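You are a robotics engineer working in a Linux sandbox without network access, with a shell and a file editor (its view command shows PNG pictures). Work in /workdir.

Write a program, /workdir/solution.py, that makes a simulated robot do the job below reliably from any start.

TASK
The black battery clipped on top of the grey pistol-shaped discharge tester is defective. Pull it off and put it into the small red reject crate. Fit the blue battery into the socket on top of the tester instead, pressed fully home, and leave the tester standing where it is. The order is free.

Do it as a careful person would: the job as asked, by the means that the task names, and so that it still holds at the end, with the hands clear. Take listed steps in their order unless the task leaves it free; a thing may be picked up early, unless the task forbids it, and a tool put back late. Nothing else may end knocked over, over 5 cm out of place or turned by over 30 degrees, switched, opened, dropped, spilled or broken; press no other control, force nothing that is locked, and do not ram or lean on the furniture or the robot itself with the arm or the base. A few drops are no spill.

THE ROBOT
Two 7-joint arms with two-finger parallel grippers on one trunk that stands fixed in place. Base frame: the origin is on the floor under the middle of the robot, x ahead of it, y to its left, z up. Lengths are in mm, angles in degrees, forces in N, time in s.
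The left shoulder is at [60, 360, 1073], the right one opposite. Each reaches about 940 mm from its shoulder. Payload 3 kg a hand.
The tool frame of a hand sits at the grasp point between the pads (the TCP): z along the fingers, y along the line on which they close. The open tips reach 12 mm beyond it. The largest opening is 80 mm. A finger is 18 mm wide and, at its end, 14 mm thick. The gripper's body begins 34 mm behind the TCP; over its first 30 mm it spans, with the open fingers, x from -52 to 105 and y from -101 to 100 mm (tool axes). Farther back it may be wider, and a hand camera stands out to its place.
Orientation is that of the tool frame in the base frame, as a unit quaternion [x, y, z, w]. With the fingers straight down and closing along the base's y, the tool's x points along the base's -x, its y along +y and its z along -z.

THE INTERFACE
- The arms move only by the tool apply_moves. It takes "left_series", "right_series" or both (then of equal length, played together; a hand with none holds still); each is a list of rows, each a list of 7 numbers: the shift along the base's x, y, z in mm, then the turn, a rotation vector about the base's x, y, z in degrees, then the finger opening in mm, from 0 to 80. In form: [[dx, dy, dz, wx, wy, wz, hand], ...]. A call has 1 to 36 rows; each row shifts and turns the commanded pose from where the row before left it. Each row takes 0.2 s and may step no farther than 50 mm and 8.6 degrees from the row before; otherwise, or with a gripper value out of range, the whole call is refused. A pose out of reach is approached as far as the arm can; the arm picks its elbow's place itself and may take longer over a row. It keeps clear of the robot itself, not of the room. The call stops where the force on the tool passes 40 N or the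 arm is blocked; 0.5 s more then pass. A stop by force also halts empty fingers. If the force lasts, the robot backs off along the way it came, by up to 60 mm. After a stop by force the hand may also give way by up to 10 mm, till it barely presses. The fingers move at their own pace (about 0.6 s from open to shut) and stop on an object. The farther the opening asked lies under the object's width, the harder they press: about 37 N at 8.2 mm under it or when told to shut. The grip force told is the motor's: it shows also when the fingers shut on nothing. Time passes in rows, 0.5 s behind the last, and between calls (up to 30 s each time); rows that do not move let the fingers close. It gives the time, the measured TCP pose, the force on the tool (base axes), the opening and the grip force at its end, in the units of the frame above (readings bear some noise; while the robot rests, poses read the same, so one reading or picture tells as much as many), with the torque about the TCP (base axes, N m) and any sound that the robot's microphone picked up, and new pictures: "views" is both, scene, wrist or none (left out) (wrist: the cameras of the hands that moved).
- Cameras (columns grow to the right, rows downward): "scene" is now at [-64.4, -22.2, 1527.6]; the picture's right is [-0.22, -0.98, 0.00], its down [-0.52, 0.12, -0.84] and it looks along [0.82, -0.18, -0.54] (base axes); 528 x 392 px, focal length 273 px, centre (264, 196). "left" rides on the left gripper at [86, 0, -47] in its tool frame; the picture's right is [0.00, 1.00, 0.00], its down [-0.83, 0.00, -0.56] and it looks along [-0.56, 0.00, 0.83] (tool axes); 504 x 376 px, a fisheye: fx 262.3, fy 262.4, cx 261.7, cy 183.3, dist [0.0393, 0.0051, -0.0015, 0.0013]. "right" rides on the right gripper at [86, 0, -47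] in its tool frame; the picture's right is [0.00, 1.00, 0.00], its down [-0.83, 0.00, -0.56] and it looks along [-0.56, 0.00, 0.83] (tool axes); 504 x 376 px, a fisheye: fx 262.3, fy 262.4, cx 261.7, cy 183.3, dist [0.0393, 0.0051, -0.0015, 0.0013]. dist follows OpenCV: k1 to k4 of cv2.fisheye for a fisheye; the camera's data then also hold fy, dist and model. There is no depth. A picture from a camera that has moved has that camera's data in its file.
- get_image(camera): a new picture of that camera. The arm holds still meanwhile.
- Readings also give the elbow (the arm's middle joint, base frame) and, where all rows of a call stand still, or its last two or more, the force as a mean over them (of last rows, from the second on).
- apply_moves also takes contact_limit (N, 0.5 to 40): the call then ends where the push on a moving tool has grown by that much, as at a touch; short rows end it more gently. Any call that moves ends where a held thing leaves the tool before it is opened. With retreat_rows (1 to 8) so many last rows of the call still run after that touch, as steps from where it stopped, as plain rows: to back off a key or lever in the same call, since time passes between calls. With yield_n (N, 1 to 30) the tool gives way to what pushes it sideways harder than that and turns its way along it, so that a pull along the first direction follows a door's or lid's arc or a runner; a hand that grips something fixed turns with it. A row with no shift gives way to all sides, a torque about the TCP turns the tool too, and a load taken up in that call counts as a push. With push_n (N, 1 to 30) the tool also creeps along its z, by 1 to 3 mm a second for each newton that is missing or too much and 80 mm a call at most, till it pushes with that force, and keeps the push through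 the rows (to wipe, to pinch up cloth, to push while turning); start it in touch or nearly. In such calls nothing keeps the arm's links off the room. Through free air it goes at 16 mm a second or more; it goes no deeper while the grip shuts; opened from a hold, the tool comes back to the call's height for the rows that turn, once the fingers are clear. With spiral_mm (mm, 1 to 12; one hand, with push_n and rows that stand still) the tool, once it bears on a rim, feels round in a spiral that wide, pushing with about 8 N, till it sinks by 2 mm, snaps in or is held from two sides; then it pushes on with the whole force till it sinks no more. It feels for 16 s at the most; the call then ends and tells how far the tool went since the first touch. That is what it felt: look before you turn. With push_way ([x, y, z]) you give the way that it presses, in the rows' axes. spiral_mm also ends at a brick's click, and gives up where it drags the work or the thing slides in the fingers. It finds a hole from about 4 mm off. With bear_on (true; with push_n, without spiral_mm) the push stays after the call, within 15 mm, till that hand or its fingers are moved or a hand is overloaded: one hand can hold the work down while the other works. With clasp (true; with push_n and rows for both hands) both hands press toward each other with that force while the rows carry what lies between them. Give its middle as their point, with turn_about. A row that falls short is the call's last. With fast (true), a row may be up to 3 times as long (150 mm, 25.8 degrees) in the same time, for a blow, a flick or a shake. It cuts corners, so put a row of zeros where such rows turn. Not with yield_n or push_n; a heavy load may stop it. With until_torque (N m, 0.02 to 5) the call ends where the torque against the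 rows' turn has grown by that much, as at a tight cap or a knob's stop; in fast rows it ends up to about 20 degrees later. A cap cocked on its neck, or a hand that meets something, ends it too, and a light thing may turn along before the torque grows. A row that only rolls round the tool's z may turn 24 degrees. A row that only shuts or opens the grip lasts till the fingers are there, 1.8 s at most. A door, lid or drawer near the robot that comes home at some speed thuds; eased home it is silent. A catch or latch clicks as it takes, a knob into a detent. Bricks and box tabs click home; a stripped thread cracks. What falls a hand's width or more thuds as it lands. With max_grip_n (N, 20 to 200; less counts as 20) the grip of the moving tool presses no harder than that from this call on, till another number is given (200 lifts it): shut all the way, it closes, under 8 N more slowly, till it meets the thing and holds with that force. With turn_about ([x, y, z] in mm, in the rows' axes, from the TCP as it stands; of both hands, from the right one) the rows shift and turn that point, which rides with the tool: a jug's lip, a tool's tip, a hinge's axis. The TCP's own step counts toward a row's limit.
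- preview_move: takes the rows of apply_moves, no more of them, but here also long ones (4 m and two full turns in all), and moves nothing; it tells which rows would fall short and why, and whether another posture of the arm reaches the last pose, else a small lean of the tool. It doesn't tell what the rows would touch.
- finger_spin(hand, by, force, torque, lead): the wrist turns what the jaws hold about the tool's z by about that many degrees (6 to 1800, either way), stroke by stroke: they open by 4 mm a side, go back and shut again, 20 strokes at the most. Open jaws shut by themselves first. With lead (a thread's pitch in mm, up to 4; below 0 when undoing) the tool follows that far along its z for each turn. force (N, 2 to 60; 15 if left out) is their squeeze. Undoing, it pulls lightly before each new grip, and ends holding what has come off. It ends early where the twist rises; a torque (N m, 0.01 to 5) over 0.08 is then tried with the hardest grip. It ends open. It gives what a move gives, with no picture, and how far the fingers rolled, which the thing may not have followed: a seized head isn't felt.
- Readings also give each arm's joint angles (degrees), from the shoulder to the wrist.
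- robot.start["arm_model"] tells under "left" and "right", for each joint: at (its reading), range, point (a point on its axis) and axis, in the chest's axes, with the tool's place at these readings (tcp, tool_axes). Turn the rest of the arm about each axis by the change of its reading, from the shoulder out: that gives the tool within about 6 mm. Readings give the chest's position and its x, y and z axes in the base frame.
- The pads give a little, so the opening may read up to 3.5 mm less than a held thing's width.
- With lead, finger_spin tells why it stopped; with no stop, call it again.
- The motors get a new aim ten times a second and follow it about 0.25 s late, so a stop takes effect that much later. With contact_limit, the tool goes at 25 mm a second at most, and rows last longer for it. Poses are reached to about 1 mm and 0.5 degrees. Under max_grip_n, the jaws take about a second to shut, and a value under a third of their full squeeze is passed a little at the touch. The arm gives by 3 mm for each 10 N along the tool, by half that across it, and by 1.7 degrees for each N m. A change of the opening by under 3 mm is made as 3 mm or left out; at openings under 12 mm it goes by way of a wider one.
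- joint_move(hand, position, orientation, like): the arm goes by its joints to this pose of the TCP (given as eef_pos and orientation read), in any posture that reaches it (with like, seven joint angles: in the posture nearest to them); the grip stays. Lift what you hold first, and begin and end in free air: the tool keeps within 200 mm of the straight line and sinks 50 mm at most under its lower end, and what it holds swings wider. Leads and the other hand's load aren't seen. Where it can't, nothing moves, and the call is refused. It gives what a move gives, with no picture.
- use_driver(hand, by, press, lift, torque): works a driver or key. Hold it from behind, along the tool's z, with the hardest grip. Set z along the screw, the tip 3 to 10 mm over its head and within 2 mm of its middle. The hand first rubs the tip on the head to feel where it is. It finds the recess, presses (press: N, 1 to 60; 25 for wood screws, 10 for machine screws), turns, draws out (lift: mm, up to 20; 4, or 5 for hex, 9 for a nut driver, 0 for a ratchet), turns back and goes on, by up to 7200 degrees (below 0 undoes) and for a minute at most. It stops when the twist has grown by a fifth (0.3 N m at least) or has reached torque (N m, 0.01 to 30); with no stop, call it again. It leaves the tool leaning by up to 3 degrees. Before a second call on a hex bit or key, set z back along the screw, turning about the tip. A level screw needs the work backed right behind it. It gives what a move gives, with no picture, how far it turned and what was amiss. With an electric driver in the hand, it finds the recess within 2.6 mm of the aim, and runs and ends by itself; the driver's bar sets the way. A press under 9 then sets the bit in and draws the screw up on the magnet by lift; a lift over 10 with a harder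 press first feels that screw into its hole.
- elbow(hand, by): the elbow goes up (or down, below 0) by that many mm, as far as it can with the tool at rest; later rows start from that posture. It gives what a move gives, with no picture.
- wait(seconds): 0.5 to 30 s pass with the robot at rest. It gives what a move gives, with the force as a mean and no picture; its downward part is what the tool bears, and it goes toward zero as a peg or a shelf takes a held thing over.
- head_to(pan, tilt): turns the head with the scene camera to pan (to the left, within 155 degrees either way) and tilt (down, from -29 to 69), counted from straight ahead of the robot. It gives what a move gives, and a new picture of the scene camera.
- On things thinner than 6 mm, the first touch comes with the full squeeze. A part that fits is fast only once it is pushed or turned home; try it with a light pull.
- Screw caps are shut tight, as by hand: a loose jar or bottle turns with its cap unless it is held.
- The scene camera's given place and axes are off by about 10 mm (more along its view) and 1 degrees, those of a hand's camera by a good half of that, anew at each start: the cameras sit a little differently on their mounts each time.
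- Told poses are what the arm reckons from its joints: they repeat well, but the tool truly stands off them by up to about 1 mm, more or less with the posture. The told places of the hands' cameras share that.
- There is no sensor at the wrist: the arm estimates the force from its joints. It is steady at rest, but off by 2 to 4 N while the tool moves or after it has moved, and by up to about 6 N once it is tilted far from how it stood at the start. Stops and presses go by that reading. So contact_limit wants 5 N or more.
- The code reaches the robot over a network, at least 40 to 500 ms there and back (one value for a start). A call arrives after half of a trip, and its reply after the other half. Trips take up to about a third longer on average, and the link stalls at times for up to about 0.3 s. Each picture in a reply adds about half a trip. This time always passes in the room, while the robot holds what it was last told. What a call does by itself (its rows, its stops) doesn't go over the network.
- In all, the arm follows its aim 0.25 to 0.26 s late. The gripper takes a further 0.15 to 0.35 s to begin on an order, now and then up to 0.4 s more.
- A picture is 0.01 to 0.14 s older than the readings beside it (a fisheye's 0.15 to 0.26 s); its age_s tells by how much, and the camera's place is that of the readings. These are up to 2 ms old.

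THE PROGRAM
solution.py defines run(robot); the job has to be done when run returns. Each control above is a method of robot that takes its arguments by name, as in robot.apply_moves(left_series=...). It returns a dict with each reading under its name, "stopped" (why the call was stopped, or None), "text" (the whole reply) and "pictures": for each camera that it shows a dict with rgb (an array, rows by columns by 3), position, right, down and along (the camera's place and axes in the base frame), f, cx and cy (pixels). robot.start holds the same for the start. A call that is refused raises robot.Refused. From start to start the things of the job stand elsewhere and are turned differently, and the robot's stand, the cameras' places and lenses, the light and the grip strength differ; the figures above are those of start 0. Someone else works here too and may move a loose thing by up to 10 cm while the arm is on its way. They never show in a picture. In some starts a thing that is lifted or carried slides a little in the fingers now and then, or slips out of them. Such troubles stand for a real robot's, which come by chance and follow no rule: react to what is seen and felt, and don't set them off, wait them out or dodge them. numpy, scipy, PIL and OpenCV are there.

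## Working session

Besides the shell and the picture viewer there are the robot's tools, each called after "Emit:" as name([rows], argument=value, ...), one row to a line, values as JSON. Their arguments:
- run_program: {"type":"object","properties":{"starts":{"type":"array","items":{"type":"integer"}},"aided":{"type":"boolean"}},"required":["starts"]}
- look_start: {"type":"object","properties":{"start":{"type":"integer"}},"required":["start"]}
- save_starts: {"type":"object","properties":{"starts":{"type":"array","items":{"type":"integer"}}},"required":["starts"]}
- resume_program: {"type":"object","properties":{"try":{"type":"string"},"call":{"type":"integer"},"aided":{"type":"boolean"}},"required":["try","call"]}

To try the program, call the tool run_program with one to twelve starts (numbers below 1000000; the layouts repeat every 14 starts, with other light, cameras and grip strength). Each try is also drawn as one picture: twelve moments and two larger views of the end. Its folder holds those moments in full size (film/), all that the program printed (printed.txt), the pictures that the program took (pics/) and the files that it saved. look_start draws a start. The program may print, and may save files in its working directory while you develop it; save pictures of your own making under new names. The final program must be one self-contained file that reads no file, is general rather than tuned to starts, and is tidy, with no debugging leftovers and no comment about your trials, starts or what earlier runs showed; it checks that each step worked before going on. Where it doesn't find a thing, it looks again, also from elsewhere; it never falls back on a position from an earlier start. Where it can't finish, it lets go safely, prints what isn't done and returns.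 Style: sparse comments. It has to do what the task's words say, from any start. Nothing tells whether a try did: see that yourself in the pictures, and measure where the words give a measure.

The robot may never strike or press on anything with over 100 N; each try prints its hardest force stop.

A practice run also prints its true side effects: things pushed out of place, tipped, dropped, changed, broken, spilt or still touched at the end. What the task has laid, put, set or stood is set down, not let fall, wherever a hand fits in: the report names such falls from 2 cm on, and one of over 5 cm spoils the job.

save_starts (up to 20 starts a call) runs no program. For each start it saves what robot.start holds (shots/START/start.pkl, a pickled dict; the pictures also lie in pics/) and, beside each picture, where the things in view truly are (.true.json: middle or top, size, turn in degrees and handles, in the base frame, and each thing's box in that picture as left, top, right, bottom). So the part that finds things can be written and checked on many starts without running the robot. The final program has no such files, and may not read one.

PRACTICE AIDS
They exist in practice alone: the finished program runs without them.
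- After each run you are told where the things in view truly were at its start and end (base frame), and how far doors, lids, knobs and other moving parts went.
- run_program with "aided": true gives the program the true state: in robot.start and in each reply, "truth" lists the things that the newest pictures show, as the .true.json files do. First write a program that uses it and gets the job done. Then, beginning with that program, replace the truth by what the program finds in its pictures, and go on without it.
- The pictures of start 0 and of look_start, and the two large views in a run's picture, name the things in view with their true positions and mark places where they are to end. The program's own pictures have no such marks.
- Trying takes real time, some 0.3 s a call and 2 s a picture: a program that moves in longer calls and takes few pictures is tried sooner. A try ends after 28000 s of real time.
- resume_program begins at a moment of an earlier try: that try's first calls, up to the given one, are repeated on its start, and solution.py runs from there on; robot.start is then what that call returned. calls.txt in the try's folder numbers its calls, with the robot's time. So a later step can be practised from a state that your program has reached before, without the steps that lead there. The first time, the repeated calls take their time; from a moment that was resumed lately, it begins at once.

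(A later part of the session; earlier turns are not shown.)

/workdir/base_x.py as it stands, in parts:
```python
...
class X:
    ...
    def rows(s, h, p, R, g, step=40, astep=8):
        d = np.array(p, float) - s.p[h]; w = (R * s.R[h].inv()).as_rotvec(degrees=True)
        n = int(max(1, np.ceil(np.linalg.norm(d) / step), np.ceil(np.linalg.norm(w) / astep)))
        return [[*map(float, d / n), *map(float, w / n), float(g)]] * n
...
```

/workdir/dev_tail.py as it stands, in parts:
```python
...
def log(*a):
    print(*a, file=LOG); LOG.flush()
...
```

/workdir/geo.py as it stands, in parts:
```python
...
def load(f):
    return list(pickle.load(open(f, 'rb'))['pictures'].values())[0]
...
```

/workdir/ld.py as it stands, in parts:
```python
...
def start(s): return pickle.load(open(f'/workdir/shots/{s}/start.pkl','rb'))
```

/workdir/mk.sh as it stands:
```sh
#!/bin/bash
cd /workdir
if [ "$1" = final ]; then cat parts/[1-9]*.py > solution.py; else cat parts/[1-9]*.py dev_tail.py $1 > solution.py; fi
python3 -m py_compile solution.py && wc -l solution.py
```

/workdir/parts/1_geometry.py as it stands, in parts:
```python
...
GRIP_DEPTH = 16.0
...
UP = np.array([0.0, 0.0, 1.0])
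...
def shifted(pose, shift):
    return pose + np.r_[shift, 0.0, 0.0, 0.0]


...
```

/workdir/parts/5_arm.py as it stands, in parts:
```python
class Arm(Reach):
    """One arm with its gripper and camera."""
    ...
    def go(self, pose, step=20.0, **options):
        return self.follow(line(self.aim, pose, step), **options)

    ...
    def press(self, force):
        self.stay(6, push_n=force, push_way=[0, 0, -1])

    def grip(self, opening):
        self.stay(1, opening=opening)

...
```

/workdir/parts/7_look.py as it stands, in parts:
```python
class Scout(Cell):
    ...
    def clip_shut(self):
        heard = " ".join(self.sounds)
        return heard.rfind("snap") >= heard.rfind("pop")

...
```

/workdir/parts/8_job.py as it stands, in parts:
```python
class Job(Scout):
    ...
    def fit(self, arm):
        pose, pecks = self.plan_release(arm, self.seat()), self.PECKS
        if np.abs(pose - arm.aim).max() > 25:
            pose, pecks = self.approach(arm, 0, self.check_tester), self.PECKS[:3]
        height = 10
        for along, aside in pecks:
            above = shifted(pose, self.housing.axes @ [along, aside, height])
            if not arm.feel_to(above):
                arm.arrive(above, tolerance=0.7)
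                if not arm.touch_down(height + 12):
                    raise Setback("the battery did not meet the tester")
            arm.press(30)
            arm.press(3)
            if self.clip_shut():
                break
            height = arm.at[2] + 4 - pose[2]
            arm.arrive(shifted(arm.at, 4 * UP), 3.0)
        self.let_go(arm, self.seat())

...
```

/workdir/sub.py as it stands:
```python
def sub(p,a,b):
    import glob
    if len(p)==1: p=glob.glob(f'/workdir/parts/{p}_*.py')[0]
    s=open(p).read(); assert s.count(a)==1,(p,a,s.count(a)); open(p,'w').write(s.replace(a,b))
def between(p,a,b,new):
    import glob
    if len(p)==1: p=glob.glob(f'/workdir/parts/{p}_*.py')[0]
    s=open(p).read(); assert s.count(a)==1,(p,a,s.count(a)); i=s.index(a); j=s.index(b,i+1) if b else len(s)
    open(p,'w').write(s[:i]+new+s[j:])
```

```bash
cd /workdir && grep -v "^      #\|plan_path\| park" runs/023_start207/log.txt | cut -c1-150; grep -A14 "check_tester" runs/023_start207/log.txt | sed 's/J \[[^]]*\] E \[[^]]*\]//' | cut -c1-150; grep -A14 "check_tester" runs/023_start206/log.txt | sed 's/J \[[^]]*\] E \[[^]]*\]//' | cut -c1-150
```

```text
find_tester
 glance [ 868.  -78. 1076.]
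      free [-0.3 -0.1  1.1] 1.1
 see_tester Box([ 885.4  -65.8 1007.5] 38.2) ERR [-4.2 -2.1  0. ] 0.2 0.3s
find_crate
 glance [662. 208. 885.]
 see_crate True Box([664.5 202.5 815. ] 19.9) ERR [ 1.2 -4.2  0. ] 0.9 0.5s
find_battery blue
 glance [632. -62. 860.]
      free [-0.1  0.  -0.2] 0.1
 see_battery blue Box([611.1 -68.3 813. ] 184.1) ERR [5.2 3.9 0. ] 0.1 tilt 0 0.3s
fetch black
 calibrate right black [ 876.  -73. 1075.   38.   30.    0.]
      free [-0.2 -0.1  1.4] 1.8
      free [-0.2  0.   1. ] 0.4
      free [-0.  -0.   0.1] 0.6
      free [-0.  -0.   0.1] 0.6
  see_battery black Box([ 882.3  -53.2 1063. ] 37.9) ERR [1. 9. 0.] -0.1 tilt 0 0.3s
   MOUNT [-6.35, 0.19, 0.82, 0.22, -0.09, 0.06, -0.04]
      free [ 0.7  0.7 -0.7] 0.3
  see_battery black Box([ 885.8  -59.  1063. ] 37.8) ERR [0.3 2.3 0. ] -0.2 tilt 0 0.3s
 pick right black [ 876.  -66. 1075.   38.   30.    0.] None
  pry right black
reject right
 check_crate True Box([662.1 209.4 815. ] 18.9) ERR [1.2 3.2 0. ] -0.1 0.0s
 let_go right Box([662.1 209.4 817. ] 18.9)
  examine right black [651. 206. 847.  19.  30.   0.]
      free [ 0.1  0.1 -0.2] 0.0
   see_battery black Box([661.8 209.1 817. ] 19.1) ERR [-1.4  2.7  0. ] 0.1 tilt 0 0.3s
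see_crate True Box([659.7 208.6 815. ] 19.1) ERR [-1.6  2.2  0. ] 0.1 0.5s
fetch blue
 examine right blue [599. -69. 825.   4.  25.   0.]
      free [ 0.5  0.1 -1.2] 0.6
  see_battery blue Box([615.6 -62.5 813. ] 183.9) ERR [ 0.3 -1.5  0. ] -0.1 tilt 0 0.2s
 pick right blue [604. -63. 825.   4.  30.   0.] None
fit right
 check_tester True Box([ 885.2  -58.1 1007.5] 37.7) ERR [1.2 3.5 0. ] -0.3 0.0s
 let_go right Box([ 885.2  -58.1 1063. ] 37.7)
  examine right blue [ 876.  -65. 1074.   38.   31.   -0.]
      free [ 1.3  1.1 -1.3] 0.5
   see_battery blue Box([ 885.2  -57.8 1063. ] 217.8) ERR [-2.1 -2.4  0. ] -0.2 tilt 0 0.6s
confirm
recover
park left
park right
END True True True clock 139.2 calls 93
 check_tester True Box([ 885.2  -58.1 1007.5] 37.7) ERR [1.2 3.5 0. ] -0.3 0.0s
 park left
 plan_path ([ 876.  -66. 1104.   38.   30.    0.]) 0.0s
      #74 t113.4 r n2 [ 876.   -65.1 1103.8] F [ 1.1 -0.9 -1.9] g 49.8  
      #75 t114.8 r n4 [ 876.5  -65.9 1084.6] F [ 1.1 -1.  -0.7] g 49.8  contact_limit=10 
      #76 t115.6 r n1 [ 876.4  -65.8 1084.5] F [ 1.2 -0.9 -0.7] g 49.8  
      #77 t116.4 r n1 [ 875.4  -65.5 1083.5] F [ 1.1  0.  -0.8] g 49.8  
      #78 t119.7 r n19 [ 875.4  -65.4 1075.6] F [ 1.3 -0.1  0.8] g 49.8  contact_limit=7 stopped in row 13 (right hand): the force on the tool changed
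      #79 t121.5 r n6 [ 875.6  -65.5 1074.2] F [ 5.2  2.2 27.6] g 49.8  push_n=30  heard: snap
      #80 t123.3 r n6 [ 875.9  -65.3 1074.4] F [-1.3 -1.   2.3] g 49.8  push_n=3 
 let_go right Box([ 885.2  -58.1 1063. ] 37.7)
      #81 t125.3 r n1 [ 875.8  -65.4 1074.3] F [ 1.  -0.4  1.1] g 66.0  
      #82 t127.2 r n6 [ 856.6  -79.9 1118.5] F [ 0.4 -1.2  1.8] g 66.0  
      #83 t128.0 r n1 [ 857.5  -79.9 1121.1] F [ 0.8 -0.7  0.4] g 66.0  
      #84 t129.0 r n1 [ 857.3  -80.  1121.2] F [ 0.9 -0.2  0.9] g 79.9  
 check_tester True Box([ 839.5  -63.9 1007.5] 307.4) ERR [-0.3 -0.4  0. ] 0.4 0.0s
 park right
 plan_path ([ 832.  -54. 1106.  -53.   33.    0.]) 0.0s
      #86 t148.0 l n2 [ 832.   -54.4 1105.3] F [ 1.7 -1.4 -1.4] g 49.8  
      #87 t149.4 l n4 [ 832.1  -55.2 1085.5] F [ 2.6 -0.3 -2.3] g 49.8  contact_limit=10 
      #88 t150.3 l n1 [ 832.1  -55.2 1085.6] F [ 2.7 -0.2 -2.4] g 49.8  
      #89 t151.1 l n1 [ 832.1  -54.3 1085.9] F [ 1.6 -1.2 -2.2] g 49.8  
      #90 t154.4 l n19 [ 832.5  -54.2 1076. ] F [ 1.6 -0.7  1.2] g 49.8  contact_limit=7 stopped in row 13 (left hand): the force on the tool changed 
      #91 t156.3 l n6 [ 832.7  -54.6 1075.2] F [ 4.6 -4.1 27.1] g 49.8  push_n=30 
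      #92 t158.1 l n6 [ 832.9  -54.8 1075.7] F [ 2.9 -1.5  2.3] g 49.8  push_n=3 
      #93 t159.2 l n2 [ 832.5  -54.1 1077.5] F [ 1.2  0.  -2.3] g 49.8  
      #94 t160.0 l n1 [ 833.1  -55.3 1079.9] F [ 1.6 -0.2 -2.2] g 49.8  
      #95 t160.8 l n1 [ 833.1  -56.3 1080.3] F [ 1.1 -0.1 -2.6] g 49.8  contact_limit=10 
      #96 t161.7 l n1 [ 833.1  -56.4 1080.4] F [ 1.2  0.  -2.5] g 49.8  
      #97 t162.5 l n1 [ 834.1  -56.4 1080. ] F [ 0.3 -1.3 -1.7] g 49.8  
```

View /workdir/runs/023_start202/film.png

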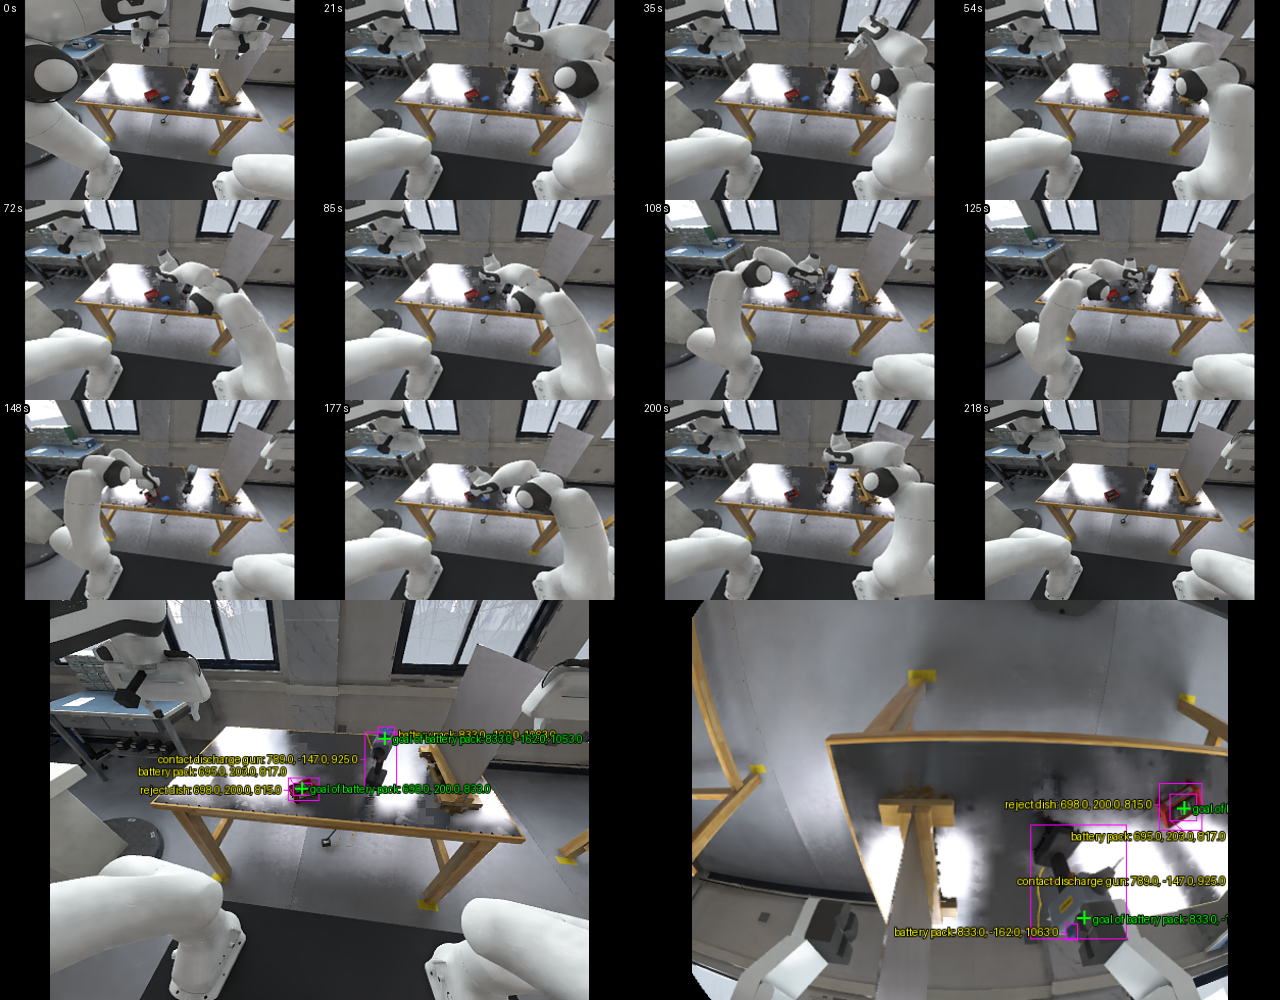

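```bash
cd /workdir && grep -A24 "check_tester" runs/023_start206/log.txt | tail -11| sed 's/J \[[^]]*\] E \[[^]]*\]//' | cut -c1-150; grep "pick left blue" -A8 runs/023_start206/log.txt | cut -c1-130; for r in runs/01[5-9]* runs/02*; do echo $r $(grep "push_n=30" $r/log.txt | sed 's/.*F \[ *[^ ]* *[^ ]* *\([^]]*\)\].*push_n=30/\1/; s/heard: //' | tr -s ' ' | tr '\n' ';'); done | cut -c6-120
```

```text
      #97 t162.5 l n1 [ 834.1  -56.4 1080. ] F [ 0.3 -1.3 -1.7] g 49.8  
      #98 t165.0 l n14 [ 834.1  -55.7 1075.6] F [ 1.4 -0.9  0. ] g 49.8  contact_limit=7 stopped in row 9 (left hand): the force on the tool changed b
      #99 t166.9 l n6 [ 833.   -55.  1074.5] F [ 1.2 -0.6 27.7] g 49.8  push_n=30  heard: snap
      #100 t168.7 l n6 [ 833.7  -55.4 1074.5] F [-1.6  1.3  2.7] g 49.8  push_n=3 
 let_go left Box([ 839.5  -63.9 1063. ] 307.4)
      #101 t170.8 l n1 [ 833.3  -55.6 1074.5] F [ 2.1 -0.4  0. ] g 65.8  
      #102 t172.6 l n6 [ 818.9  -36.9 1118.1] F [ 1.  -0.5 -0.3] g 65.8  
      #103 t173.5 l n1 [ 817.5  -35.9 1120.3] F [ 2.  -1.1 -0.3] g 65.8  
      #104 t174.7 l n1 [ 817.4  -36.  1120.3] F [ 1.8 -0.9 -0.2] g 79.8  
  examine left blue [ 834.  -55. 1074.  -52.   34.    1.]
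   park right
 pick left blue [ 697.  195.  825. -110.   30.    0.] None
  park right
  plan_path ([ 707.  221.  881. -110.   30.    0.]) 0.0s
      #73 t127.4 l n5 [707.  220.2 880.9] F [ 2.  -0.4  0.3] g 80.0 J [-30  46  43] E [  -8 -110   28] 
      #74 ELBOW {'hand': 'left', 'by': 27.35231882400103} [-14.6  39.7  24.3] E [ -5 -57   7] [706.9, 219.8, 881.2] None
      #75 t130.0 l n1 [706.9 220.1 881. ] F [ 1.5 -1.7  0.4] g 68.0 J [-15  40  24] E [ -5 -57   7] 
      #76 t133.3 l n13 [697.9 194.3 824.3] F [ 1.6 -0.6  0.8] g 68.0 J [-12  45  24] E [ -7 -65   9] contact_limit=10 
      #77 t134.2 l n1 [698.1 194.5 824.6] F [ 1.7 -0.6  0.8] g 68.0 J [-12  45  24] E [ -7 -65   9] 
      #78 t135.0 l n1 [697.6 194.3 824.8] F [ 2.3 -1.7  0.4] g 68.0 J [-12  45  24] E [ -7 -65   9] 
015_start1 28.6 snap;
015_start10 27.6 snap;
015_start6 26.6 snap;
015_start7 27.8 snap;
016_start0 26.8 snap;
016_start11 25. snap;
016_start12 27.5 snap;
016_start13
016_start2 27. snap;
016_start3 27.3 snap;
016_start4 28.2 snap;
016_start5 26.4 snap;
016_start8 26.5 ;26.5 snap;
016_start9 26.7 snap;
017_start0 26.6 snap;
017_start13 29. snap;
018_start100
018_start101 27.5 snap;
018_start102 27.8 snap;
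018_start103 26.3 snap;
018_start104
018_start105 28.1 ;
018_start106 26.3 snap;
018_start107 27.1 snap;
018_start108 28.3 ;27.5 ;
018_start109 26.3 ;25.1 snap;
018_start110 27.6 snap;
018_start111 27.9 snap;
019_start100 28.4 snap;
019_start104 27.3 snap;
019_start108
019_start109 28.1 snap;
019_start111
019_start99 27.7 snap;
020_start111
021_start111
022_start108 29. ;27.1 ;25.1 snap;
022_start111 28.7 snap;
022_start112 27.4 ;26.8 snap;
022_start113 27.6 snap;
022_start114 26.6 snap;
022_start116 27. snap;
023_start200 28.4 snap;
023_start201 25.7 snap;
023_start202 27.4 snap;
023_start203 27. snap;
023_start204 26.7 snap;
023_start205 25.7 snap;
023_start206 27.1 ;27.7 snap;
023_start207 27.6 snap;
023_start208 27.7 snap;
023_start209 28.2 snap;
023_start210 26.9 ;
023_start211 26.8 snap;
```

```bash
cd /workdir && for r in 018_start105 018_start108 023_start210 016_start8 018_start109; do echo $r; grep -B1 -A2 "push_n=30" runs/$r/log.txt | sed 's/J \[[^]]*\] E \[[^]]*\]//' | cut -c1-130; done; cat x2.py | head -40
```

```text
018_start105
      #120 t205.2 l n19 [ 740.3   34.9 1084.9] F [-1.4  0.7 -2. ] g 49.3 contact_limit=7 stopped in row 6 (left hand): the force o
      #121 t207.1 l n6 [ 740.3   34.9 1084.7] F [-0.7  4.2 28.1] g 49.3 push_n=30 
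      #122 t209.1 l n6 [ 740.3   34.4 1084.8] F [3.4 0.9 1.7] g 49.3 push_n=3 
 let_go left Box([ 740.1   34.7 1063. ] 166.4)
018_start108
      #84 t160.9 l n19 [ 833.3  -53.6 1077. ] F [ 3.9 -0.2  1.5] g 49.8 contact_limit=7 stopped in row 13 (left hand): the force o
      #85 t162.9 l n6 [ 833.2  -53.5 1076. ] F [ 8.4 -3.8 28.3] g 49.8 push_n=30 
      #86 t165.0 l n6 [ 833.5  -53.9 1076.8] F [ 4.  -2.1  0.6] g 49.8 push_n=3 
      #87 t166.2 l n2 [ 833.7  -54.2 1080.2] F [ 3.2 -0.8 -1.9] g 49.8 
--
      #91 t172.0 l n14 [ 834.5  -56.2 1076.6] F [ 2.1 -1.4  1.9] g 49.8 contact_limit=7 stopped in row 9 (left hand): the force on
      #92 t174.1 l n6 [ 834.1  -55.8 1075.8] F [ 5.5 -3.6 27.5] g 49.8 push_n=30 
      #93 t176.2 l n6 [ 834.9  -55.6 1075.5] F [1.7 1.4 0.8] g 49.8 push_n=3  heard: snap
 let_go left Box([ 840.6  -63.3 1063. ] 307.3)
023_start210
      #109 t164.6 l n19 [ 638.5 -185.6 1086.6] F [-1.3 -0.1  0.3] g 49.3  contact_limit=7 stopped in row 5 (left hand): the force 
      #110 t166.4 l n6 [ 638.2 -185.4 1086. ] F [-3.1  2.3 26.9] g 49.3  push_n=30 
      #111 t168.2 l n6 [ 638.3 -185.5 1086. ] F [ 0.3 -0.4  1.6] g 49.3  push_n=3 
 let_go left Box([ 639.8 -185.9 1063. ] 355.5)
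016_start8
      #159 t247.2 r n19 [ 843.4 -136.  1076. ] F [0.9 0.  0.1] g 49.8 contact_limit=7 stopped in row 14 (right hand): the force on
      #160 t249.0 r n6 [ 843.3 -136.2 1075.1] F [ 0.7 -0.9 26.5] g 49.8 push_n=30 
      #161 t250.8 r n6 [ 843.3 -135.9 1075.7] F [ 1.7 -0.7  2.3] g 49.8 push_n=3 
      #162 t251.8 r n2 [ 842.9 -135.9 1078.3] F [ 1.1 -1.1 -2.4] g 49.8 
--
      #166 t256.6 r n15 [ 841.  -136.9 1075.9] F [ 2.1 -1.3  0.3] g 49.8 contact_limit=7 stopped in row 9 (right hand): the force 
      #167 t258.3 r n6 [ 841.  -137.3 1074.7] F [ 2.2 -1.3 26.5] g 49.8 push_n=30  heard: snap
      #168 t260.1 r n6 [ 841.2 -137.2 1074.7] F [ 0.8 -1.2  0.3] g 49.8 push_n=3 
 let_go right Box([ 843.5 -136.6 1063. ] 184.9)
018_start109
      #74 t124.8 r n19 [ 875.7  -67.5 1076.7] F [-0.3 -0.3  2.6] g 49.8 contact_limit=7 stopped in row 11 (right hand): the force 
      #75 t126.7 r n6 [ 875.7  -67.9 1075.9] F [-0.7  0.9 26.3] g 49.8 push_n=30 
      #76 t128.6 r n6 [ 875.7  -68.  1075.7] F [-0.2  0.9 -1. ] g 49.8 push_n=3 
      #77 t129.7 r n2 [ 875.9  -67.3 1080.5] F [ 0.1  0.3 -1. ] g 49.8 
--
      #80 t133.7 r n14 [ 877.4  -65.6 1076.7] F [-0.7  1.2  2.8] g 49.8 contact_limit=7 stopped in row 7 (right hand): the force o
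      #81 t135.6 r n6 [ 876.8  -65.5 1075.5] F [ 1.6 -0.3 25.1] g 49.8 push_n=30  heard: snap
      #82 t137.4 r n6 [ 877.9  -65.  1075.8] F [-2.5 -2.   3. ] g 49.8 push_n=3 
 let_go right Box([ 885.6  -60.1 1063. ] 36.2)

FAKE = [True]
_sb2 = Job.see_battery
def _see(self, view, battery, ground):
    r = _sb2(self, view, battery, ground)
    if r and battery.blue and FAKE[0]: battery.label_up = False
    return r
Job.see_battery = _see
_tp = Job.topple
def _top(self, *a):
    FAKE[0] = False
    return _tp(self, *a)
Job.topple = _top
```

```bash
cd /workdir && for r in 018_start105 023_start210; do echo $r; grep -B4 -A1 "snap" runs/$r/log.txt | sed 's/J \[[^]]*\] E \[[^]]*\]//; s/the force on the tool changed.*call//' | cut -c1-230; done; grep -h "snap" runs/01[5-9]*/log.txt runs/02*/log.txt | grep -vc push_n
```

```text
018_start105
      #115 t199.3 l n1 [ 739.8   34.7 1088.9] F [-7.2  3.  15.3] g 49.3 
SETBACK the left hand did not get where it should ['fit']
recover
fit left
      #116 t200.3 l n1 [ 740.3   34.8 1086.9] F [-7.6  2.3 19.4] g 49.3 contact_limit=10  heard: snap
      #117 t201.3 l n1 [ 740.3   34.8 1086.9] F [-7.4  2.2 19.3] g 49.3 
023_start210
      #105 t160.6 l n4 [ 639.2 -185.8 1087.8] F [1.5 1.5 4.5] g 49.3  contact_limit=10 
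      #106 t161.4 l n1 [ 639.2 -185.8 1087.9] F [1.2 1.7 4.8] g 49.3  
      #107 t162.2 l n1 [ 638.9 -186.  1087.5] F [ 0.3  1.8 11.4] g 49.3  
      #108 t163.0 l n1 [ 638.9 -185.9 1087.3] F [ 0.3  1.4 14.1] g 49.3  
      #109 t164.6 l n19 [ 638.5 -185.6 1086.6] F [-1.3 -0.1  0.3] g 49.3  contact_limit=7 stopped in row 5 (left hand): the force on the tool changed by as much heard: snap
      #110 t166.4 l n6 [ 638.2 -185.4 1086. ] F [-3.1  2.3 26.9] g 49.3  push_n=30 
2
```

```bash
cd /workdir && sed -n '/^fetch blue/,$p' runs/023_start210/log.txt | sed 's/J \[[^]]*\] E \[[^]]*\]//; s/the force on the tool changed.*call//' | grep -v "park" | cut -c1-140 | head -75
```

```text
fetch blue
 examine left blue [868.  68. 841. -20.  30.   0.]
  plan_path ([839.  79. 958. -20.  15.   0.]) 0.0s
      #64 t104.8 l n6 [838.3  78.8 957.9] F [ 2.2 -1.   0.4] g 79.8  
      #65 t105.6 l n1 [838.2  78.4 958.2] F [ 2.1 -1.1  0.8] g 79.8  
      #66 image left
      free [ 0.8 -0.3 -1.1] 0.6
  see_battery blue Box([866.3  66.7 813. ] 296.1) ERR [-1.  -0.3  0. ] 0.1 tilt 0 0.3s
 pick left blue [861.  78. 825. -64.  25.   0.] None
  plan_path ([851.  98. 883. -64.  25.   0.]) 0.0s
      #67 t108.4 l n7 [850.7  98.3 882.4] F [ 0.9 -1.7  0.8] g 79.8  
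      #68 t109.2 l n1 [850.6  98.1 882.5] F [ 0.9 -1.3  0.7] g 79.8  
      #69 image left
      free [ 0.1 -0.1 -0.1] 0.3
  see_battery blue Box([867.   66.4 813. ] 296.0) ERR [-0.4  0.1  0. ] 0.0 tilt 0 0.3s
      #70 t110.8 l n1 [850.6  98.1 882.6] F [ 0.9 -1.2  0.7] g 67.6  
      #71 t114.0 l n13 [860.5  76.8 825.2] F [ 1.6 -1.1  1.5] g 67.6  contact_limit=10 
      #72 t114.8 l n1 [860.5  76.9 825.6] F [ 1.6 -1.5  1.5] g 67.6  
      #73 t115.6 l n1 [861.8  76.5 824.6] F [ 2.2 -1.5  0.9] g 67.6  
      #74 t117.3 l n1 [861.6  77.  824.5] F [ 1.5 -2.7  0.8] g 49.9  
      #75 t118.5 l n3 [861.8  77.2 830.9] F [-0.1 -1.8 -2.7] g 49.9  
fit left
      #76 t119.9 l n4 [858.2  85.4 857.4] F [ 2.5 -1.9 -0.7] g 49.9  
 plan_path ([ 609.  -65. 1123.   -5.   25.    0.] [ 609. -185. 1123.   -5.   25.    0.]) 0.9s
      #77 t122.2 l n16 [814.2  58.2 904.9] F [ 1.  -2.3 -0.8] g 0.0  stopped in row 3 (left hand): the held thing left the tool; the comman
SETBACK the blue battery slipped out of the fingers ['fit']
recover
      #78 t123.4 l n1 [814.4  58.5 904.7] F [ 1.5 -2.3 -0.7] g 8.1  
      #79 t124.9 l n1 [814.4  58.5 904.7] F [ 1.4 -2.3 -0.7] g 80.0  
find_battery blue
 glance [814.  58. 860.]
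  plan_path ([ 782.   27.  908. -106.   -1.    0.] [ 779.   22.  948. -134.  -18.    0.]) 0.4s
      #80 t128.0 l n9 [781.5  25.9 908.7] F [-0.2 -0.6  0.5] g 80.0  
      #81 t129.5 l n5 [779.3  22.3 947.4] F [ 2.1 -1.3 -0.6] g 80.0  
      #82 t130.3 l n1 [779.2  21.9 947.7] F [ 1.9 -1.3 -0.8] g 80.0  
      #83 image left
      free [ 0.1  0.  -0.9] 2.0
 see_battery blue Box([842.7  65.9 813. ] 295.9) ERR [-1.   0.1  0. ] -0.1 tilt 0 0.3s
fetch blue
 examine left blue [843.  66. 825. -64.  25.   0.]
  plan_path ([789.  62. 980. -87.   4.   0.] [829.  93. 958. -64.  15.   0.]) 0.4s
      #84 t133.7 l n8 [789.1  62.8 979.7] F [ 3.  -1.3  1.8] g 80.0  
      #85 t135.1 l n4 [829.2  94.4 958.9] F [-0.5 -2.4 -0.4] g 80.0  
      #86 t135.9 l n1 [829.   93.8 958. ] F [ 1.2 -1.6 -0.4] g 80.0  
      #87 image left
      free [ 0.5 -1.  -1.4] 0.1
  see_battery blue Box([842.7  66.5 813. ] 295.8) ERR [-1.5  0.4  0. ] -0.2 tilt 0 0.2s
 pick left blue [843.  67. 825. -64.  25.   0.] None
  plan_path ([833.  87. 883. -64.  25.   0.]) 0.0s
      #88 t137.6 l n3 [832.1  87.6 883.3] F [ 0.6 -3.   1.2] g 80.0  
      #89 t138.4 l n1 [832.2  87.9 882.7] F [ 1.1 -1.5  1. ] g 80.0  
      #90 image left
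      free [-0.   0.1  0.1] 0.3
  see_battery blue Box([843.2  65.8 813. ] 295.7) ERR [-0.7  0.5  0. ] -0.3 tilt 0 0.3s
      #91 t139.9 l n1 [832.2  87.9 882.6] F [ 1.1 -1.4  1. ] g 67.9  
      #92 t143.2 l n13 [842.6  66.3 825. ] F [ 2.1 -3.   1.5] g 67.9  contact_limit=10 
      #93 t143.9 l n1 [842.3  65.9 825.4] F [ 1.7 -2.6  1.3] g 67.9  
      #94 t144.7 l n1 [843.7  65.2 825.1] F [ 2.8 -2.8 -0.5] g 67.9  
      #95 t145.5 l n1 [842.7  66.6 824.3] F [ 3.1 -3.9 -1.2] g 67.9  
      #96 t147.2 l n1 [842.4  66.4 824.3] F [ 1.8 -3.4 -1. ] g 49.9  
      #97 t148.4 l n3 [843.2  66.3 830.7] F [ 1.6 -3.3 -4.4] g 49.9  
fit left
      #98 t149.8 l n4 [838.9  74.  857. ] F [ 2.3 -2.4 -2.3] g 49.9  
 plan_path ([729.   8. 904. -52.  25.   0.] [ 704.  -31. 1083.  -36.   25.    0.] [ 620. -186. 1123.   -5.   25.    0.]) 0.9s
      #99 t152.7 l n6 [729.2   7.9 903.4] F [ 2.  -3.4 -0.9] g 49.9  
      #100 t154.9 l n8 [ 704.4  -30.3 1082.1] F [ 0.9 -1.1 -3.5] g 49.9  
      #101 t157.2 l n8 [ 619.9 -185.8 1123. ] F [ 1.5 -2.6 -1.8] g 49.3  
      #102 t158.0 l n1 [ 620.2 -185.7 1123.4] F [ 1.3 -1.1 -1.6] g 49.3  
      #103 image left
 check_tester True Box([ 639.8 -185.9 1007.5] 355.5) ERR [0.1 0.8 0. ] -0.5 0.0s
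 plan_path ([ 639. -186. 1104.   -4.   25.    0.]) 0.0s
      #104 t159.2 l n2 [ 639.2 -185.4 1104.6] F [ 0.2 -3.2  1.4] g 49.3  
      #105 t160.6 l n4 [ 639.2 -185.8 1087.8] F [1.5 1.5 4.5] g 49.3  contact_limit=10 
      #106 t161.4 l n1 [ 639.2 -185.8 1087.9] F [1.2 1.7 4.8] g 49.3  
      #107 t162.2 l n1 [ 638.9 -186.  1087.5] F [ 0.3  1.8 11.4] g 49.3  
```

```bash
cd /workdir && sed -n '88,94p' runs/023_start206/calls.txt | cut -c1-150; cat > x4.py <<'E'

def run(robot):
    def mv(rows, **k):
        o = robot.apply_moves(left_series=[[*r, 0, 0, 0, 0] for r in rows], **k)
        print(len(rows), rows[0], k.get('push_n'), k.get('contact_limit'), o['left_eef_pos'], o['left_wrist_force'], o.get('heard'), (o['stopped'] or '')[:60])
    Z = [0, 0, 0]
    mv([Z] * 6, push_n=30, push_way=[0, 0, -1])
    mv([Z] * 3)
    mv([Z] * 15, push_n=30, push_way=[0, 0, -1])
    mv([[0, 0, -0.5]] * 2)
    mv([[0, 0, -0.5]] * 2)
    mv([Z] * 6, push_n=3, push_way=[0, 0, -1])
    mv([[0, 0, -0.8]] * 15, contact_limit=32)
    mv([Z] * 3)
    mv([Z] * 6, push_n=3, push_way=[0, 0, -1])
E
./mk.sh x4.py
```

```text
88 150.3 s apply_moves
89 151.1 s apply_moves
90 154.4 s apply_moves
91 156.3 s apply_moves
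92 158.1 s apply_moves
93 159.2 s apply_moves
94 160.0 s apply_moves
1547 solution.py
```

Emit:
resume_program(try="023_start206", call=90, aided=true)

```text
start 206: the program ran to its end; ended at 172 s after 9 calls; force stops 0; side effects: spare pack is still touched; picture: runs/024_start206/film.png
truly, at the start (base frame, mm): contact discharge gun middle [868.0, -101.0, 925.0], turned 37.0 degrees; battery pack middle [840.0, -64.0, 1063.0], turned 37.0 degrees; reject dish middle [601.0, 385.0, 815.0], turned 135.0 degrees; battery pack middle [694.0, 185.0, 813.0], turned 160.0 degrees
truly, at the end (base frame, mm): contact discharge gun middle [867.0, -100.0, 925.0], turned 36.0 degrees; battery pack middle [599.0, 387.0, 817.0], turned 45.0 degrees; reject dish middle [601.0, 385.0, 815.0], turned 135.0 degrees; battery pack middle [840.0, -63.0, 1063.0], turned -143.0 degrees; discharge gun voltage dial middle [799.0, 15.0, 986.0], turned to 0.0 degrees (shut 0.0, open 180.0); discharge gun power switch middle [770.0, -4.0, 981.0], turned to -0.0 degrees (shut 0.0, open 48.0); contact discharge gun trigger middle [845.0, -70.0, 936.0], slid to -0.0 (shut 0.0, open 6.0)
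truly, parts that move: discharge gun power switch turns from 0 (shut) to 48 (open) degrees: -0 at the start, -0 to -0 on the way, -0 at the end; discharge gun voltage dial turns from 0 (shut) to 180 (open) degrees: 0 at the start, 0 to 0 on the way, 0 at the end; contact discharge gun trigger slides from 0 (shut) to 6 (open) mm: -0 at the start, -0 to -0 on the way, -0 at the end
6 [0, 0, 0] 30 None [832.6, -54.4, 1075.0] [4.4, -4.0, 27.2] None 
3 [0, 0, 0] None None [832.6, -54.4, 1075.0] [3.7, -3.9, 27.0] None 
15 [0, 0, 0] 30 None [832.4, -54.3, 1074.5] [7.5, -6.0, 27.7] snap 
2 [0, 0, -0.5] None None [832.8, -54.5, 1074.3] [8.0, -5.7, 28.4] None 
2 [0, 0, -0.5] None None [832.7, -54.4, 1074.3] [7.9, -5.6, 29.7] None 
6 [0, 0, 0] 3 None [833.1, -55.0, 1074.3] [2.7, -2.5, 0.7] None 
15 [0, 0, -0.8] None 32 [832.8, -54.9, 1074.3] [4.7, -4.8, 16.3] None 
3 [0, 0, 0] None None [832.8, -54.9, 1074.3] [5.1, -4.9, 16.4] None 
6 [0, 0, 0] 3 None [833.1, -54.6, 1074.3] [-0.2, -1.2, 1.7] None
```

```bash
cd /workdir && python3 - <<'E'
from sub import *
sub('8','        height = 10\n','        height = GRIP_DEPTH\n')
sub('8','''            arm.press(30)
            arm.press(3)
''','''            arm.press(30)
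            if not self.clip_shut():
                arm.go(shifted(arm.aim, -5 * UP), 1.0)
            arm.press(3)
''')
E
cat > x5.py <<'E'

_gb = Arm.go_by
LEFT = {}
def _go_by(self, corners):
    if self.load:
        rng = np.random.default_rng(int(abs(self.robot.start['left_eef_pos'][0]) * 10) + len(LEFT))
        name = self.load.battery.name
        if name not in LEFT: LEFT[name] = rng.uniform(20, 300) if name == 'black' else rng.uniform(100, 480)
        a = self.aim
        for k, b in enumerate(corners):
            d = np.linalg.norm(b[:3] - a[:3])
            if 0 <= LEFT[name] < d:
                p = a + (b - a) * LEFT[name] / d; LEFT[name] = -1
                _gb(self, list(corners[:k]) + [p])
                self.go(p + [0, 0, 0, 0, rng.uniform(-12, 12), rng.uniform(-10, 10)])
                log('FAKE DROP', name, p); print('drop', name, p[:3].round())
                self.grip(56); self.go(p); self.grip(0)
                return _gb(self, corners[k:])
            if LEFT[name] >= 0: LEFT[name] -= d
            a = b
    return _gb(self, corners)
Arm.go_by = _go_by
E
./mk.sh x5.py
```

```text
1556 solution.py
```

Emit:
run_program(starts=[212,213,214,215,216,217,218,219], aided=true)

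```text
start 212: the program ran to its end; ended at 890 s after 385 calls; force stops 0; side effects: none; picture: runs/025_start212/film.png
truly, at the start (base frame, mm): contact discharge gun middle [938.0, -263.0, 925.0], turned 64.0 degrees; battery pack middle [896.0, -243.0, 1063.0], turned 64.0 degrees; reject dish middle [591.0, 234.0, 815.0], turned 142.0 degrees; battery pack middle [827.0, -85.0, 813.0], turned 46.0 degrees; discharge gun power switch middle [807.0, -223.0, 981.0], turned to -0.0 degrees (shut 0.0, open 48.0); discharge gun voltage dial middle [824.0, -193.0, 986.0], turned to 0.0 degrees (shut 0.0, open 180.0)
truly, at the end (base frame, mm): contact discharge gun middle [938.0, -263.0, 925.0], turned 64.0 degrees; battery pack middle [592.0, 234.0, 817.0], turned 52.0 degrees; reject dish middle [591.0, 234.0, 815.0], turned 142.0 degrees; battery pack middle [854.0, 123.0, 813.0], turned -126.0 degrees
truly, parts that move: discharge gun power switch turns from 0 (shut) to 48 (open) degrees: -0 at the start, -0 to -0 on the way, -0 at the end; discharge gun voltage dial turns from 0 (shut) to 180 (open) degrees: 0 at the start, 0 to 0 on the way, 0 at the end; contact discharge gun trigger slides from 0 (shut) to 6 (open) mm: -0 at the start, -0 to -0 on the way, -0 at the end
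drop black [ 748. -131. 1045.]
Setback: the black battery slipped out of the fingers.
drop blue [807. -82. 973.]
Setback: the blue battery slipped out of the fingers.
Setback: the blue battery is not where it should be.
Setback: the blue battery is not where it should be.
Setback: the blue battery is not where it should be.
Setback: the blue battery is not where it should be.
Setback: the blue battery is not where it should be.
Setback: the blue battery is not where it should be.
Setback: the blue battery is not where it should be.
Setback: the blue battery is not where it should be.
Setback: the blue battery is not where it should be.
Setback: the blue battery is not where it should be.
Setback: the blue battery is not where it should be.
Setback: the blue battery is not where it should be.
Setback: the blue battery is not where it should be.
Setback: the blue battery is not where it should be.
Not done: the blue battery is not pressed home on the tester.
END True False

start 213: the program ran to its end; ended at 245 s after 155 calls; force stops 0; side effects: none; picture: runs/025_start213/film.png
truly, at the start (base frame, mm): contact discharge gun middle [849.0, -170.0, 925.0], turned 162.0 degrees; battery pack middle [835.0, -214.0, 1063.0], turned 162.0 degrees; reject dish middle [625.0, 306.0, 815.0], turned 56.0 degrees; battery pack middle [723.0, 144.0, 813.0], turned -13.0 degrees; discharge gun voltage dial middle [795.0, -293.0, 986.0], turned to 0.0 degrees (shut 0.0, open 180.0); discharge gun power switch middle [828.0, -305.0, 981.0], turned to -0.0 degrees (shut 0.0, open 48.0)
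truly, at the end (base frame, mm): contact discharge gun middle [842.0, -168.0, 925.0], turned 162.0 degrees; battery pack middle [624.0, 305.0, 817.0], turned 147.0 degrees; reject dish middle [625.0, 306.0, 815.0], turned 56.0 degrees; battery pack middle [828.0, -213.0, 1063.0], turned -18.0 degrees
truly, parts that move: discharge gun voltage dial turns from 0 (shut) to 180 (open) degrees: 0 at the start, 0 to 0 on the way, 0 at the end; discharge gun power switch turns from 0 (shut) to 48 (open) degrees: -0 at the start, -0 to -0 on the way, -0 at the end; contact discharge gun trigger slides from 0 (shut) to 6 (open) mm: -0 at the start, -0 to -0 on the way, -0 at the end
drop black [ 802. -204. 1108.]
Setback: the black battery slipped out of the fingers.
drop blue [ 643.  -12. 1040.]
Setback: the blue battery slipped out of the fingers.
END True True

start 214: the program ran to its end; ended at 269 s after 175 calls; force stops 0; side effects: none; picture: runs/025_start214/film.png
truly, at the start (base frame, mm): contact discharge gun middle [676.0, -307.0, 925.0], turned 50.0 degrees; battery pack middle [640.0, -277.0, 1063.0], turned 50.0 degrees; reject dish middle [630.0, 255.0, 815.0], turned 124.0 degrees; battery pack middle [684.0, -17.0, 813.0], turned -115.0 degrees; discharge gun power switch middle [558.0, -236.0, 981.0], turned to -0.0 degrees (shut 0.0, open 48.0); discharge gun voltage dial middle [582.0, -211.0, 986.0], turned to 0.0 degrees (shut 0.0, open 180.0)
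truly, at the end (base frame, mm): contact discharge gun middle [677.0, -305.0, 925.0], turned 50.0 degrees; battery pack middle [631.0, 253.0, 817.0], turned 34.0 degrees; reject dish middle [630.0, 255.0, 815.0], turned 124.0 degrees; battery pack middle [641.0, -275.0, 1063.0], turned 50.0 degrees; discharge gun power switch middle [559.0, -235.0, 981.0], turned to -0.0 degrees (shut 0.0, open 48.0); discharge gun voltage dial middle [583.0, -209.0, 986.0], turned to 0.0 degrees (shut 0.0, open 180.0)
truly, parts that move: discharge gun power switch turns from 0 (shut) to 48 (open) degrees: -0 at the start, -0 to -0 on the way, -0 at the end; discharge gun voltage dial turns from 0 (shut) to 180 (open) degrees: 0 at the start, 0 to 0 on the way, 0 at the end; contact discharge gun trigger slides from 0 (shut) to 6 (open) mm: -0 at the start, -0 to -0 on the way, -0 at the end
drop black [ 605.  -85. 1017.]
Setback: the black battery slipped out of the fingers.
drop blue [ 688. -117. 1070.]
Setback: the blue battery slipped out of the fingers.
Setback: the blue battery slipped out of the fingers.
END True True

start 215: the program ran to its end; ended at 342 s after 216 calls; force stops 0; side effects: none; picture: runs/025_start215/film.png
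truly, at the start (base frame, mm): contact discharge gun middle [667.0, -172.0, 925.0], turned -157.0 degrees; battery pack middle [686.0, -215.0, 1063.0], turned -157.0 degrees; reject dish middle [544.0, 348.0, 815.0], turned 164.0 degrees; battery pack middle [842.0, 231.0, 813.0], turned 83.0 degrees; discharge gun voltage dial middle [708.0, -300.0, 986.0], turned to 0.0 degrees (shut 0.0, open 180.0)
truly, at the end (base frame, mm): contact discharge gun middle [666.0, -173.0, 925.0], turned -154.0 degrees; battery pack middle [547.0, 347.0, 817.0], turned -107.0 degrees; reject dish middle [544.0, 347.0, 815.0], turned 164.0 degrees; battery pack middle [686.0, -215.0, 1063.0], turned 26.0 degrees
truly, parts that move: discharge gun voltage dial turns from 0 (shut) to 180 (open) degrees: 0 at the start, 0 to 0 on the way, 0 at the end; contact discharge gun trigger slides from 0 (shut) to 6 (open) mm: -0 at the start, -0 to -0 on the way, -0 at the end; discharge gun power switch turns from 0 (shut) to 48 (open) degrees: -0 at the start, -0 to -0 on the way, -0 at the end
drop black [ 770.  -55. 1094.]
Setback: the black battery slipped out of the fingers.
drop blue [ 729.  -62. 1093.]
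Setback: the blue battery slipped out of the fingers.
END True True

start 216: the program ran to its end; ended at 766 s after 319 calls; force stops 0; side effects: none; picture: runs/025_start216/film.png
truly, at the start (base frame, mm): contact discharge gun middle [787.0, -157.0, 925.0], turned -109.0 degrees; battery pack middle [831.0, -172.0, 1063.0], turned -109.0 degrees; reject dish middle [699.0, 200.0, 815.0], turned -52.0 degrees; battery pack middle [649.0, 58.0, 813.0], turned -145.0 degrees
truly, at the end (base frame, mm): contact discharge gun middle [787.0, -155.0, 925.0], turned -109.0 degrees; battery pack middle [697.0, 203.0, 817.0], turned -142.0 degrees; reject dish middle [698.0, 201.0, 815.0], turned -52.0 degrees; battery pack middle [831.0, -170.0, 1063.0], turned -109.0 degrees
truly, parts that move: discharge gun voltage dial turns from 0 (shut) to 180 (open) degrees: 0 at the start, 0 to 0 on the way, 0 at the end; discharge gun power switch turns from 0 (shut) to 48 (open) degrees: -0 at the start, -0 to -0 on the way, -0 at the end; contact discharge gun trigger slides from 0 (shut) to 6 (open) mm: -0 at the start, -0 to -0 on the way, -0 at the end
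drop black [ 792.   -5. 1098.]
Setback: the black battery slipped out of the fingers.
Setback: the black battery is not where it should be.
Setback: the black battery is not where it should be.
Setback: the black battery is not where it should be.
Setback: the black battery is not where it should be.
Setback: the black battery is not where it should be.
Setback: the black battery is not where it should be.
Setback: the black battery is not where it should be.
Setback: the black battery is not where it should be.
Setback: the black battery is not where it should be.
Setback: the black battery is not where it should be.
Setback: the blue battery slipped out of the fingers.
END True True

start 217: the program ran to its end; ended at 1133 s after 603 calls; force stops 0; side effects: none; picture: runs/025_start217/film.png
truly, at the start (base frame, mm): contact discharge gun middle [695.0, 47.0, 925.0], turned -104.0 degrees; battery pack middle [740.0, 36.0, 1063.0], turned -104.0 degrees; reject dish middle [831.0, 351.0, 815.0], turned 166.0 degrees; battery pack middle [579.0, -122.0, 813.0], turned -175.0 degrees
truly, at the end (base frame, mm): 
truly, parts that move: discharge gun voltage dial turns from 0 (shut) to 180 (open) degrees: 0 at the start, 0 to 0 on the way, 0 at the end; discharge gun power switch turns from 0 (shut) to 48 (open) degrees: -0 at the start, -0 to -0 on the way, -0 at the end; contact discharge gun trigger slides from 0 (shut) to 6 (open) mm: -0 at the start, -0 to -0 on the way, -0 at the end
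Setback: the black battery slipped out of the fingers.
Setback: the black battery is not where it should be.
Setback: the black battery is not where it should be.
Setback: the black battery is not where it should be.
Setback: the black battery is not where it should be.
Setback: the black battery is not where it should be.
Setback: the black battery is not where it should be.
Setback: the black battery is not where it should be.
Setback: the black battery has been moved.
Setback: the black battery is out of reach.
Setback: the black battery is out of reach.
Setback: the black battery is not where it should be.
Setback: the black battery is not where it should be.
Setback: the black battery is not where it should be.
Setback: the black battery is not where it should be.
Setback: the black battery is not where it should be.
Not done: the black battery is not in the reject crate.
Not done: the blue battery is not pressed home on the tester.
END False False

start 218: the program ran to its end; ended at 1479 s after 845 calls; force stops 0; side effects: none; picture: runs/025_start218/film.png
truly, at the start (base frame, mm): contact discharge gun middle [797.0, -142.0, 925.0], turned -85.0 degrees; battery pack middle [843.0, -138.0, 1063.0], turned -85.0 degrees; reject dish middle [591.0, 421.0, 815.0], turned 30.0 degrees; battery pack middle [551.0, 147.0, 813.0], turned 103.0 degrees
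truly, at the end (base frame, mm): 
truly, parts that move: contact discharge gun trigger slides from 0 (shut) to 6 (open) mm: -0 at the start, -0 to -0 on the way, -0 at the end; discharge gun voltage dial turns from 0 (shut) to 180 (open) degrees: 0 at the start, 0 to 0 on the way, 0 at the end; discharge gun power switch turns from 0 (shut) to 48 (open) degrees: -0 at the start, -0 to -0 on the way, -0 at the end
drop black [ 733.    7. 1064.]
Setback: the black battery slipped out of the fingers.
Setback: the black battery is not where it should be.
Setback: the black battery slipped out of the fingers.
Setback: the black battery slipped out of the fingers.
Setback: the black battery slipped out of the fingers.
Setback: the black battery slipped out of the fingers.
Not done: the black battery is not in the reject crate.
Not done: the blue battery is not pressed home on the tester.
END False False

start 219: the program ran to its end; ended at 229 s after 144 calls; force stops 0; side effects: none; picture: runs/025_start219/film.png
truly, at the start (base frame, mm): contact discharge gun middle [706.0, -179.0, 925.0], turned 53.0 degrees; battery pack middle [669.0, -151.0, 1063.0], turned 53.0 degrees; reject dish middle [626.0, 374.0, 815.0], turned -4.0 degrees; battery pack middle [843.0, 23.0, 813.0], turned -158.0 degrees; discharge gun power switch middle [586.0, -114.0, 981.0], turned to -0.0 degrees (shut 0.0, open 48.0); discharge gun voltage dial middle [609.0, -87.0, 986.0], turned to 0.0 degrees (shut 0.0, open 180.0)
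truly, at the end (base frame, mm): contact discharge gun middle [704.0, -179.0, 925.0], turned 52.0 degrees; battery pack middle [626.0, 374.0, 829.0], turned 87.0 degrees; reject dish middle [626.0, 374.0, 815.0], turned -4.0 degrees; battery pack middle [668.0, -150.0, 1063.0], turned -128.0 degrees
truly, parts that move: discharge gun power switch turns from 0 (shut) to 48 (open) degrees: -0 at the start, -0 to -0 on the way, -0 at the end; discharge gun voltage dial turns from 0 (shut) to 180 (open) degrees: 0 at the start, 0 to 0 on the way, 0 at the end; contact discharge gun trigger slides from 0 (shut) to 6 (open) mm: -0 at the start, -0 to -0 on the way, -0 at the end
drop black [ 734.  -25. 1108.]
Setback: the black battery slipped out of the fingers.
drop blue [ 749.    6. 1055.]
Setback: the blue battery slipped out of the fingers.
END True True
```

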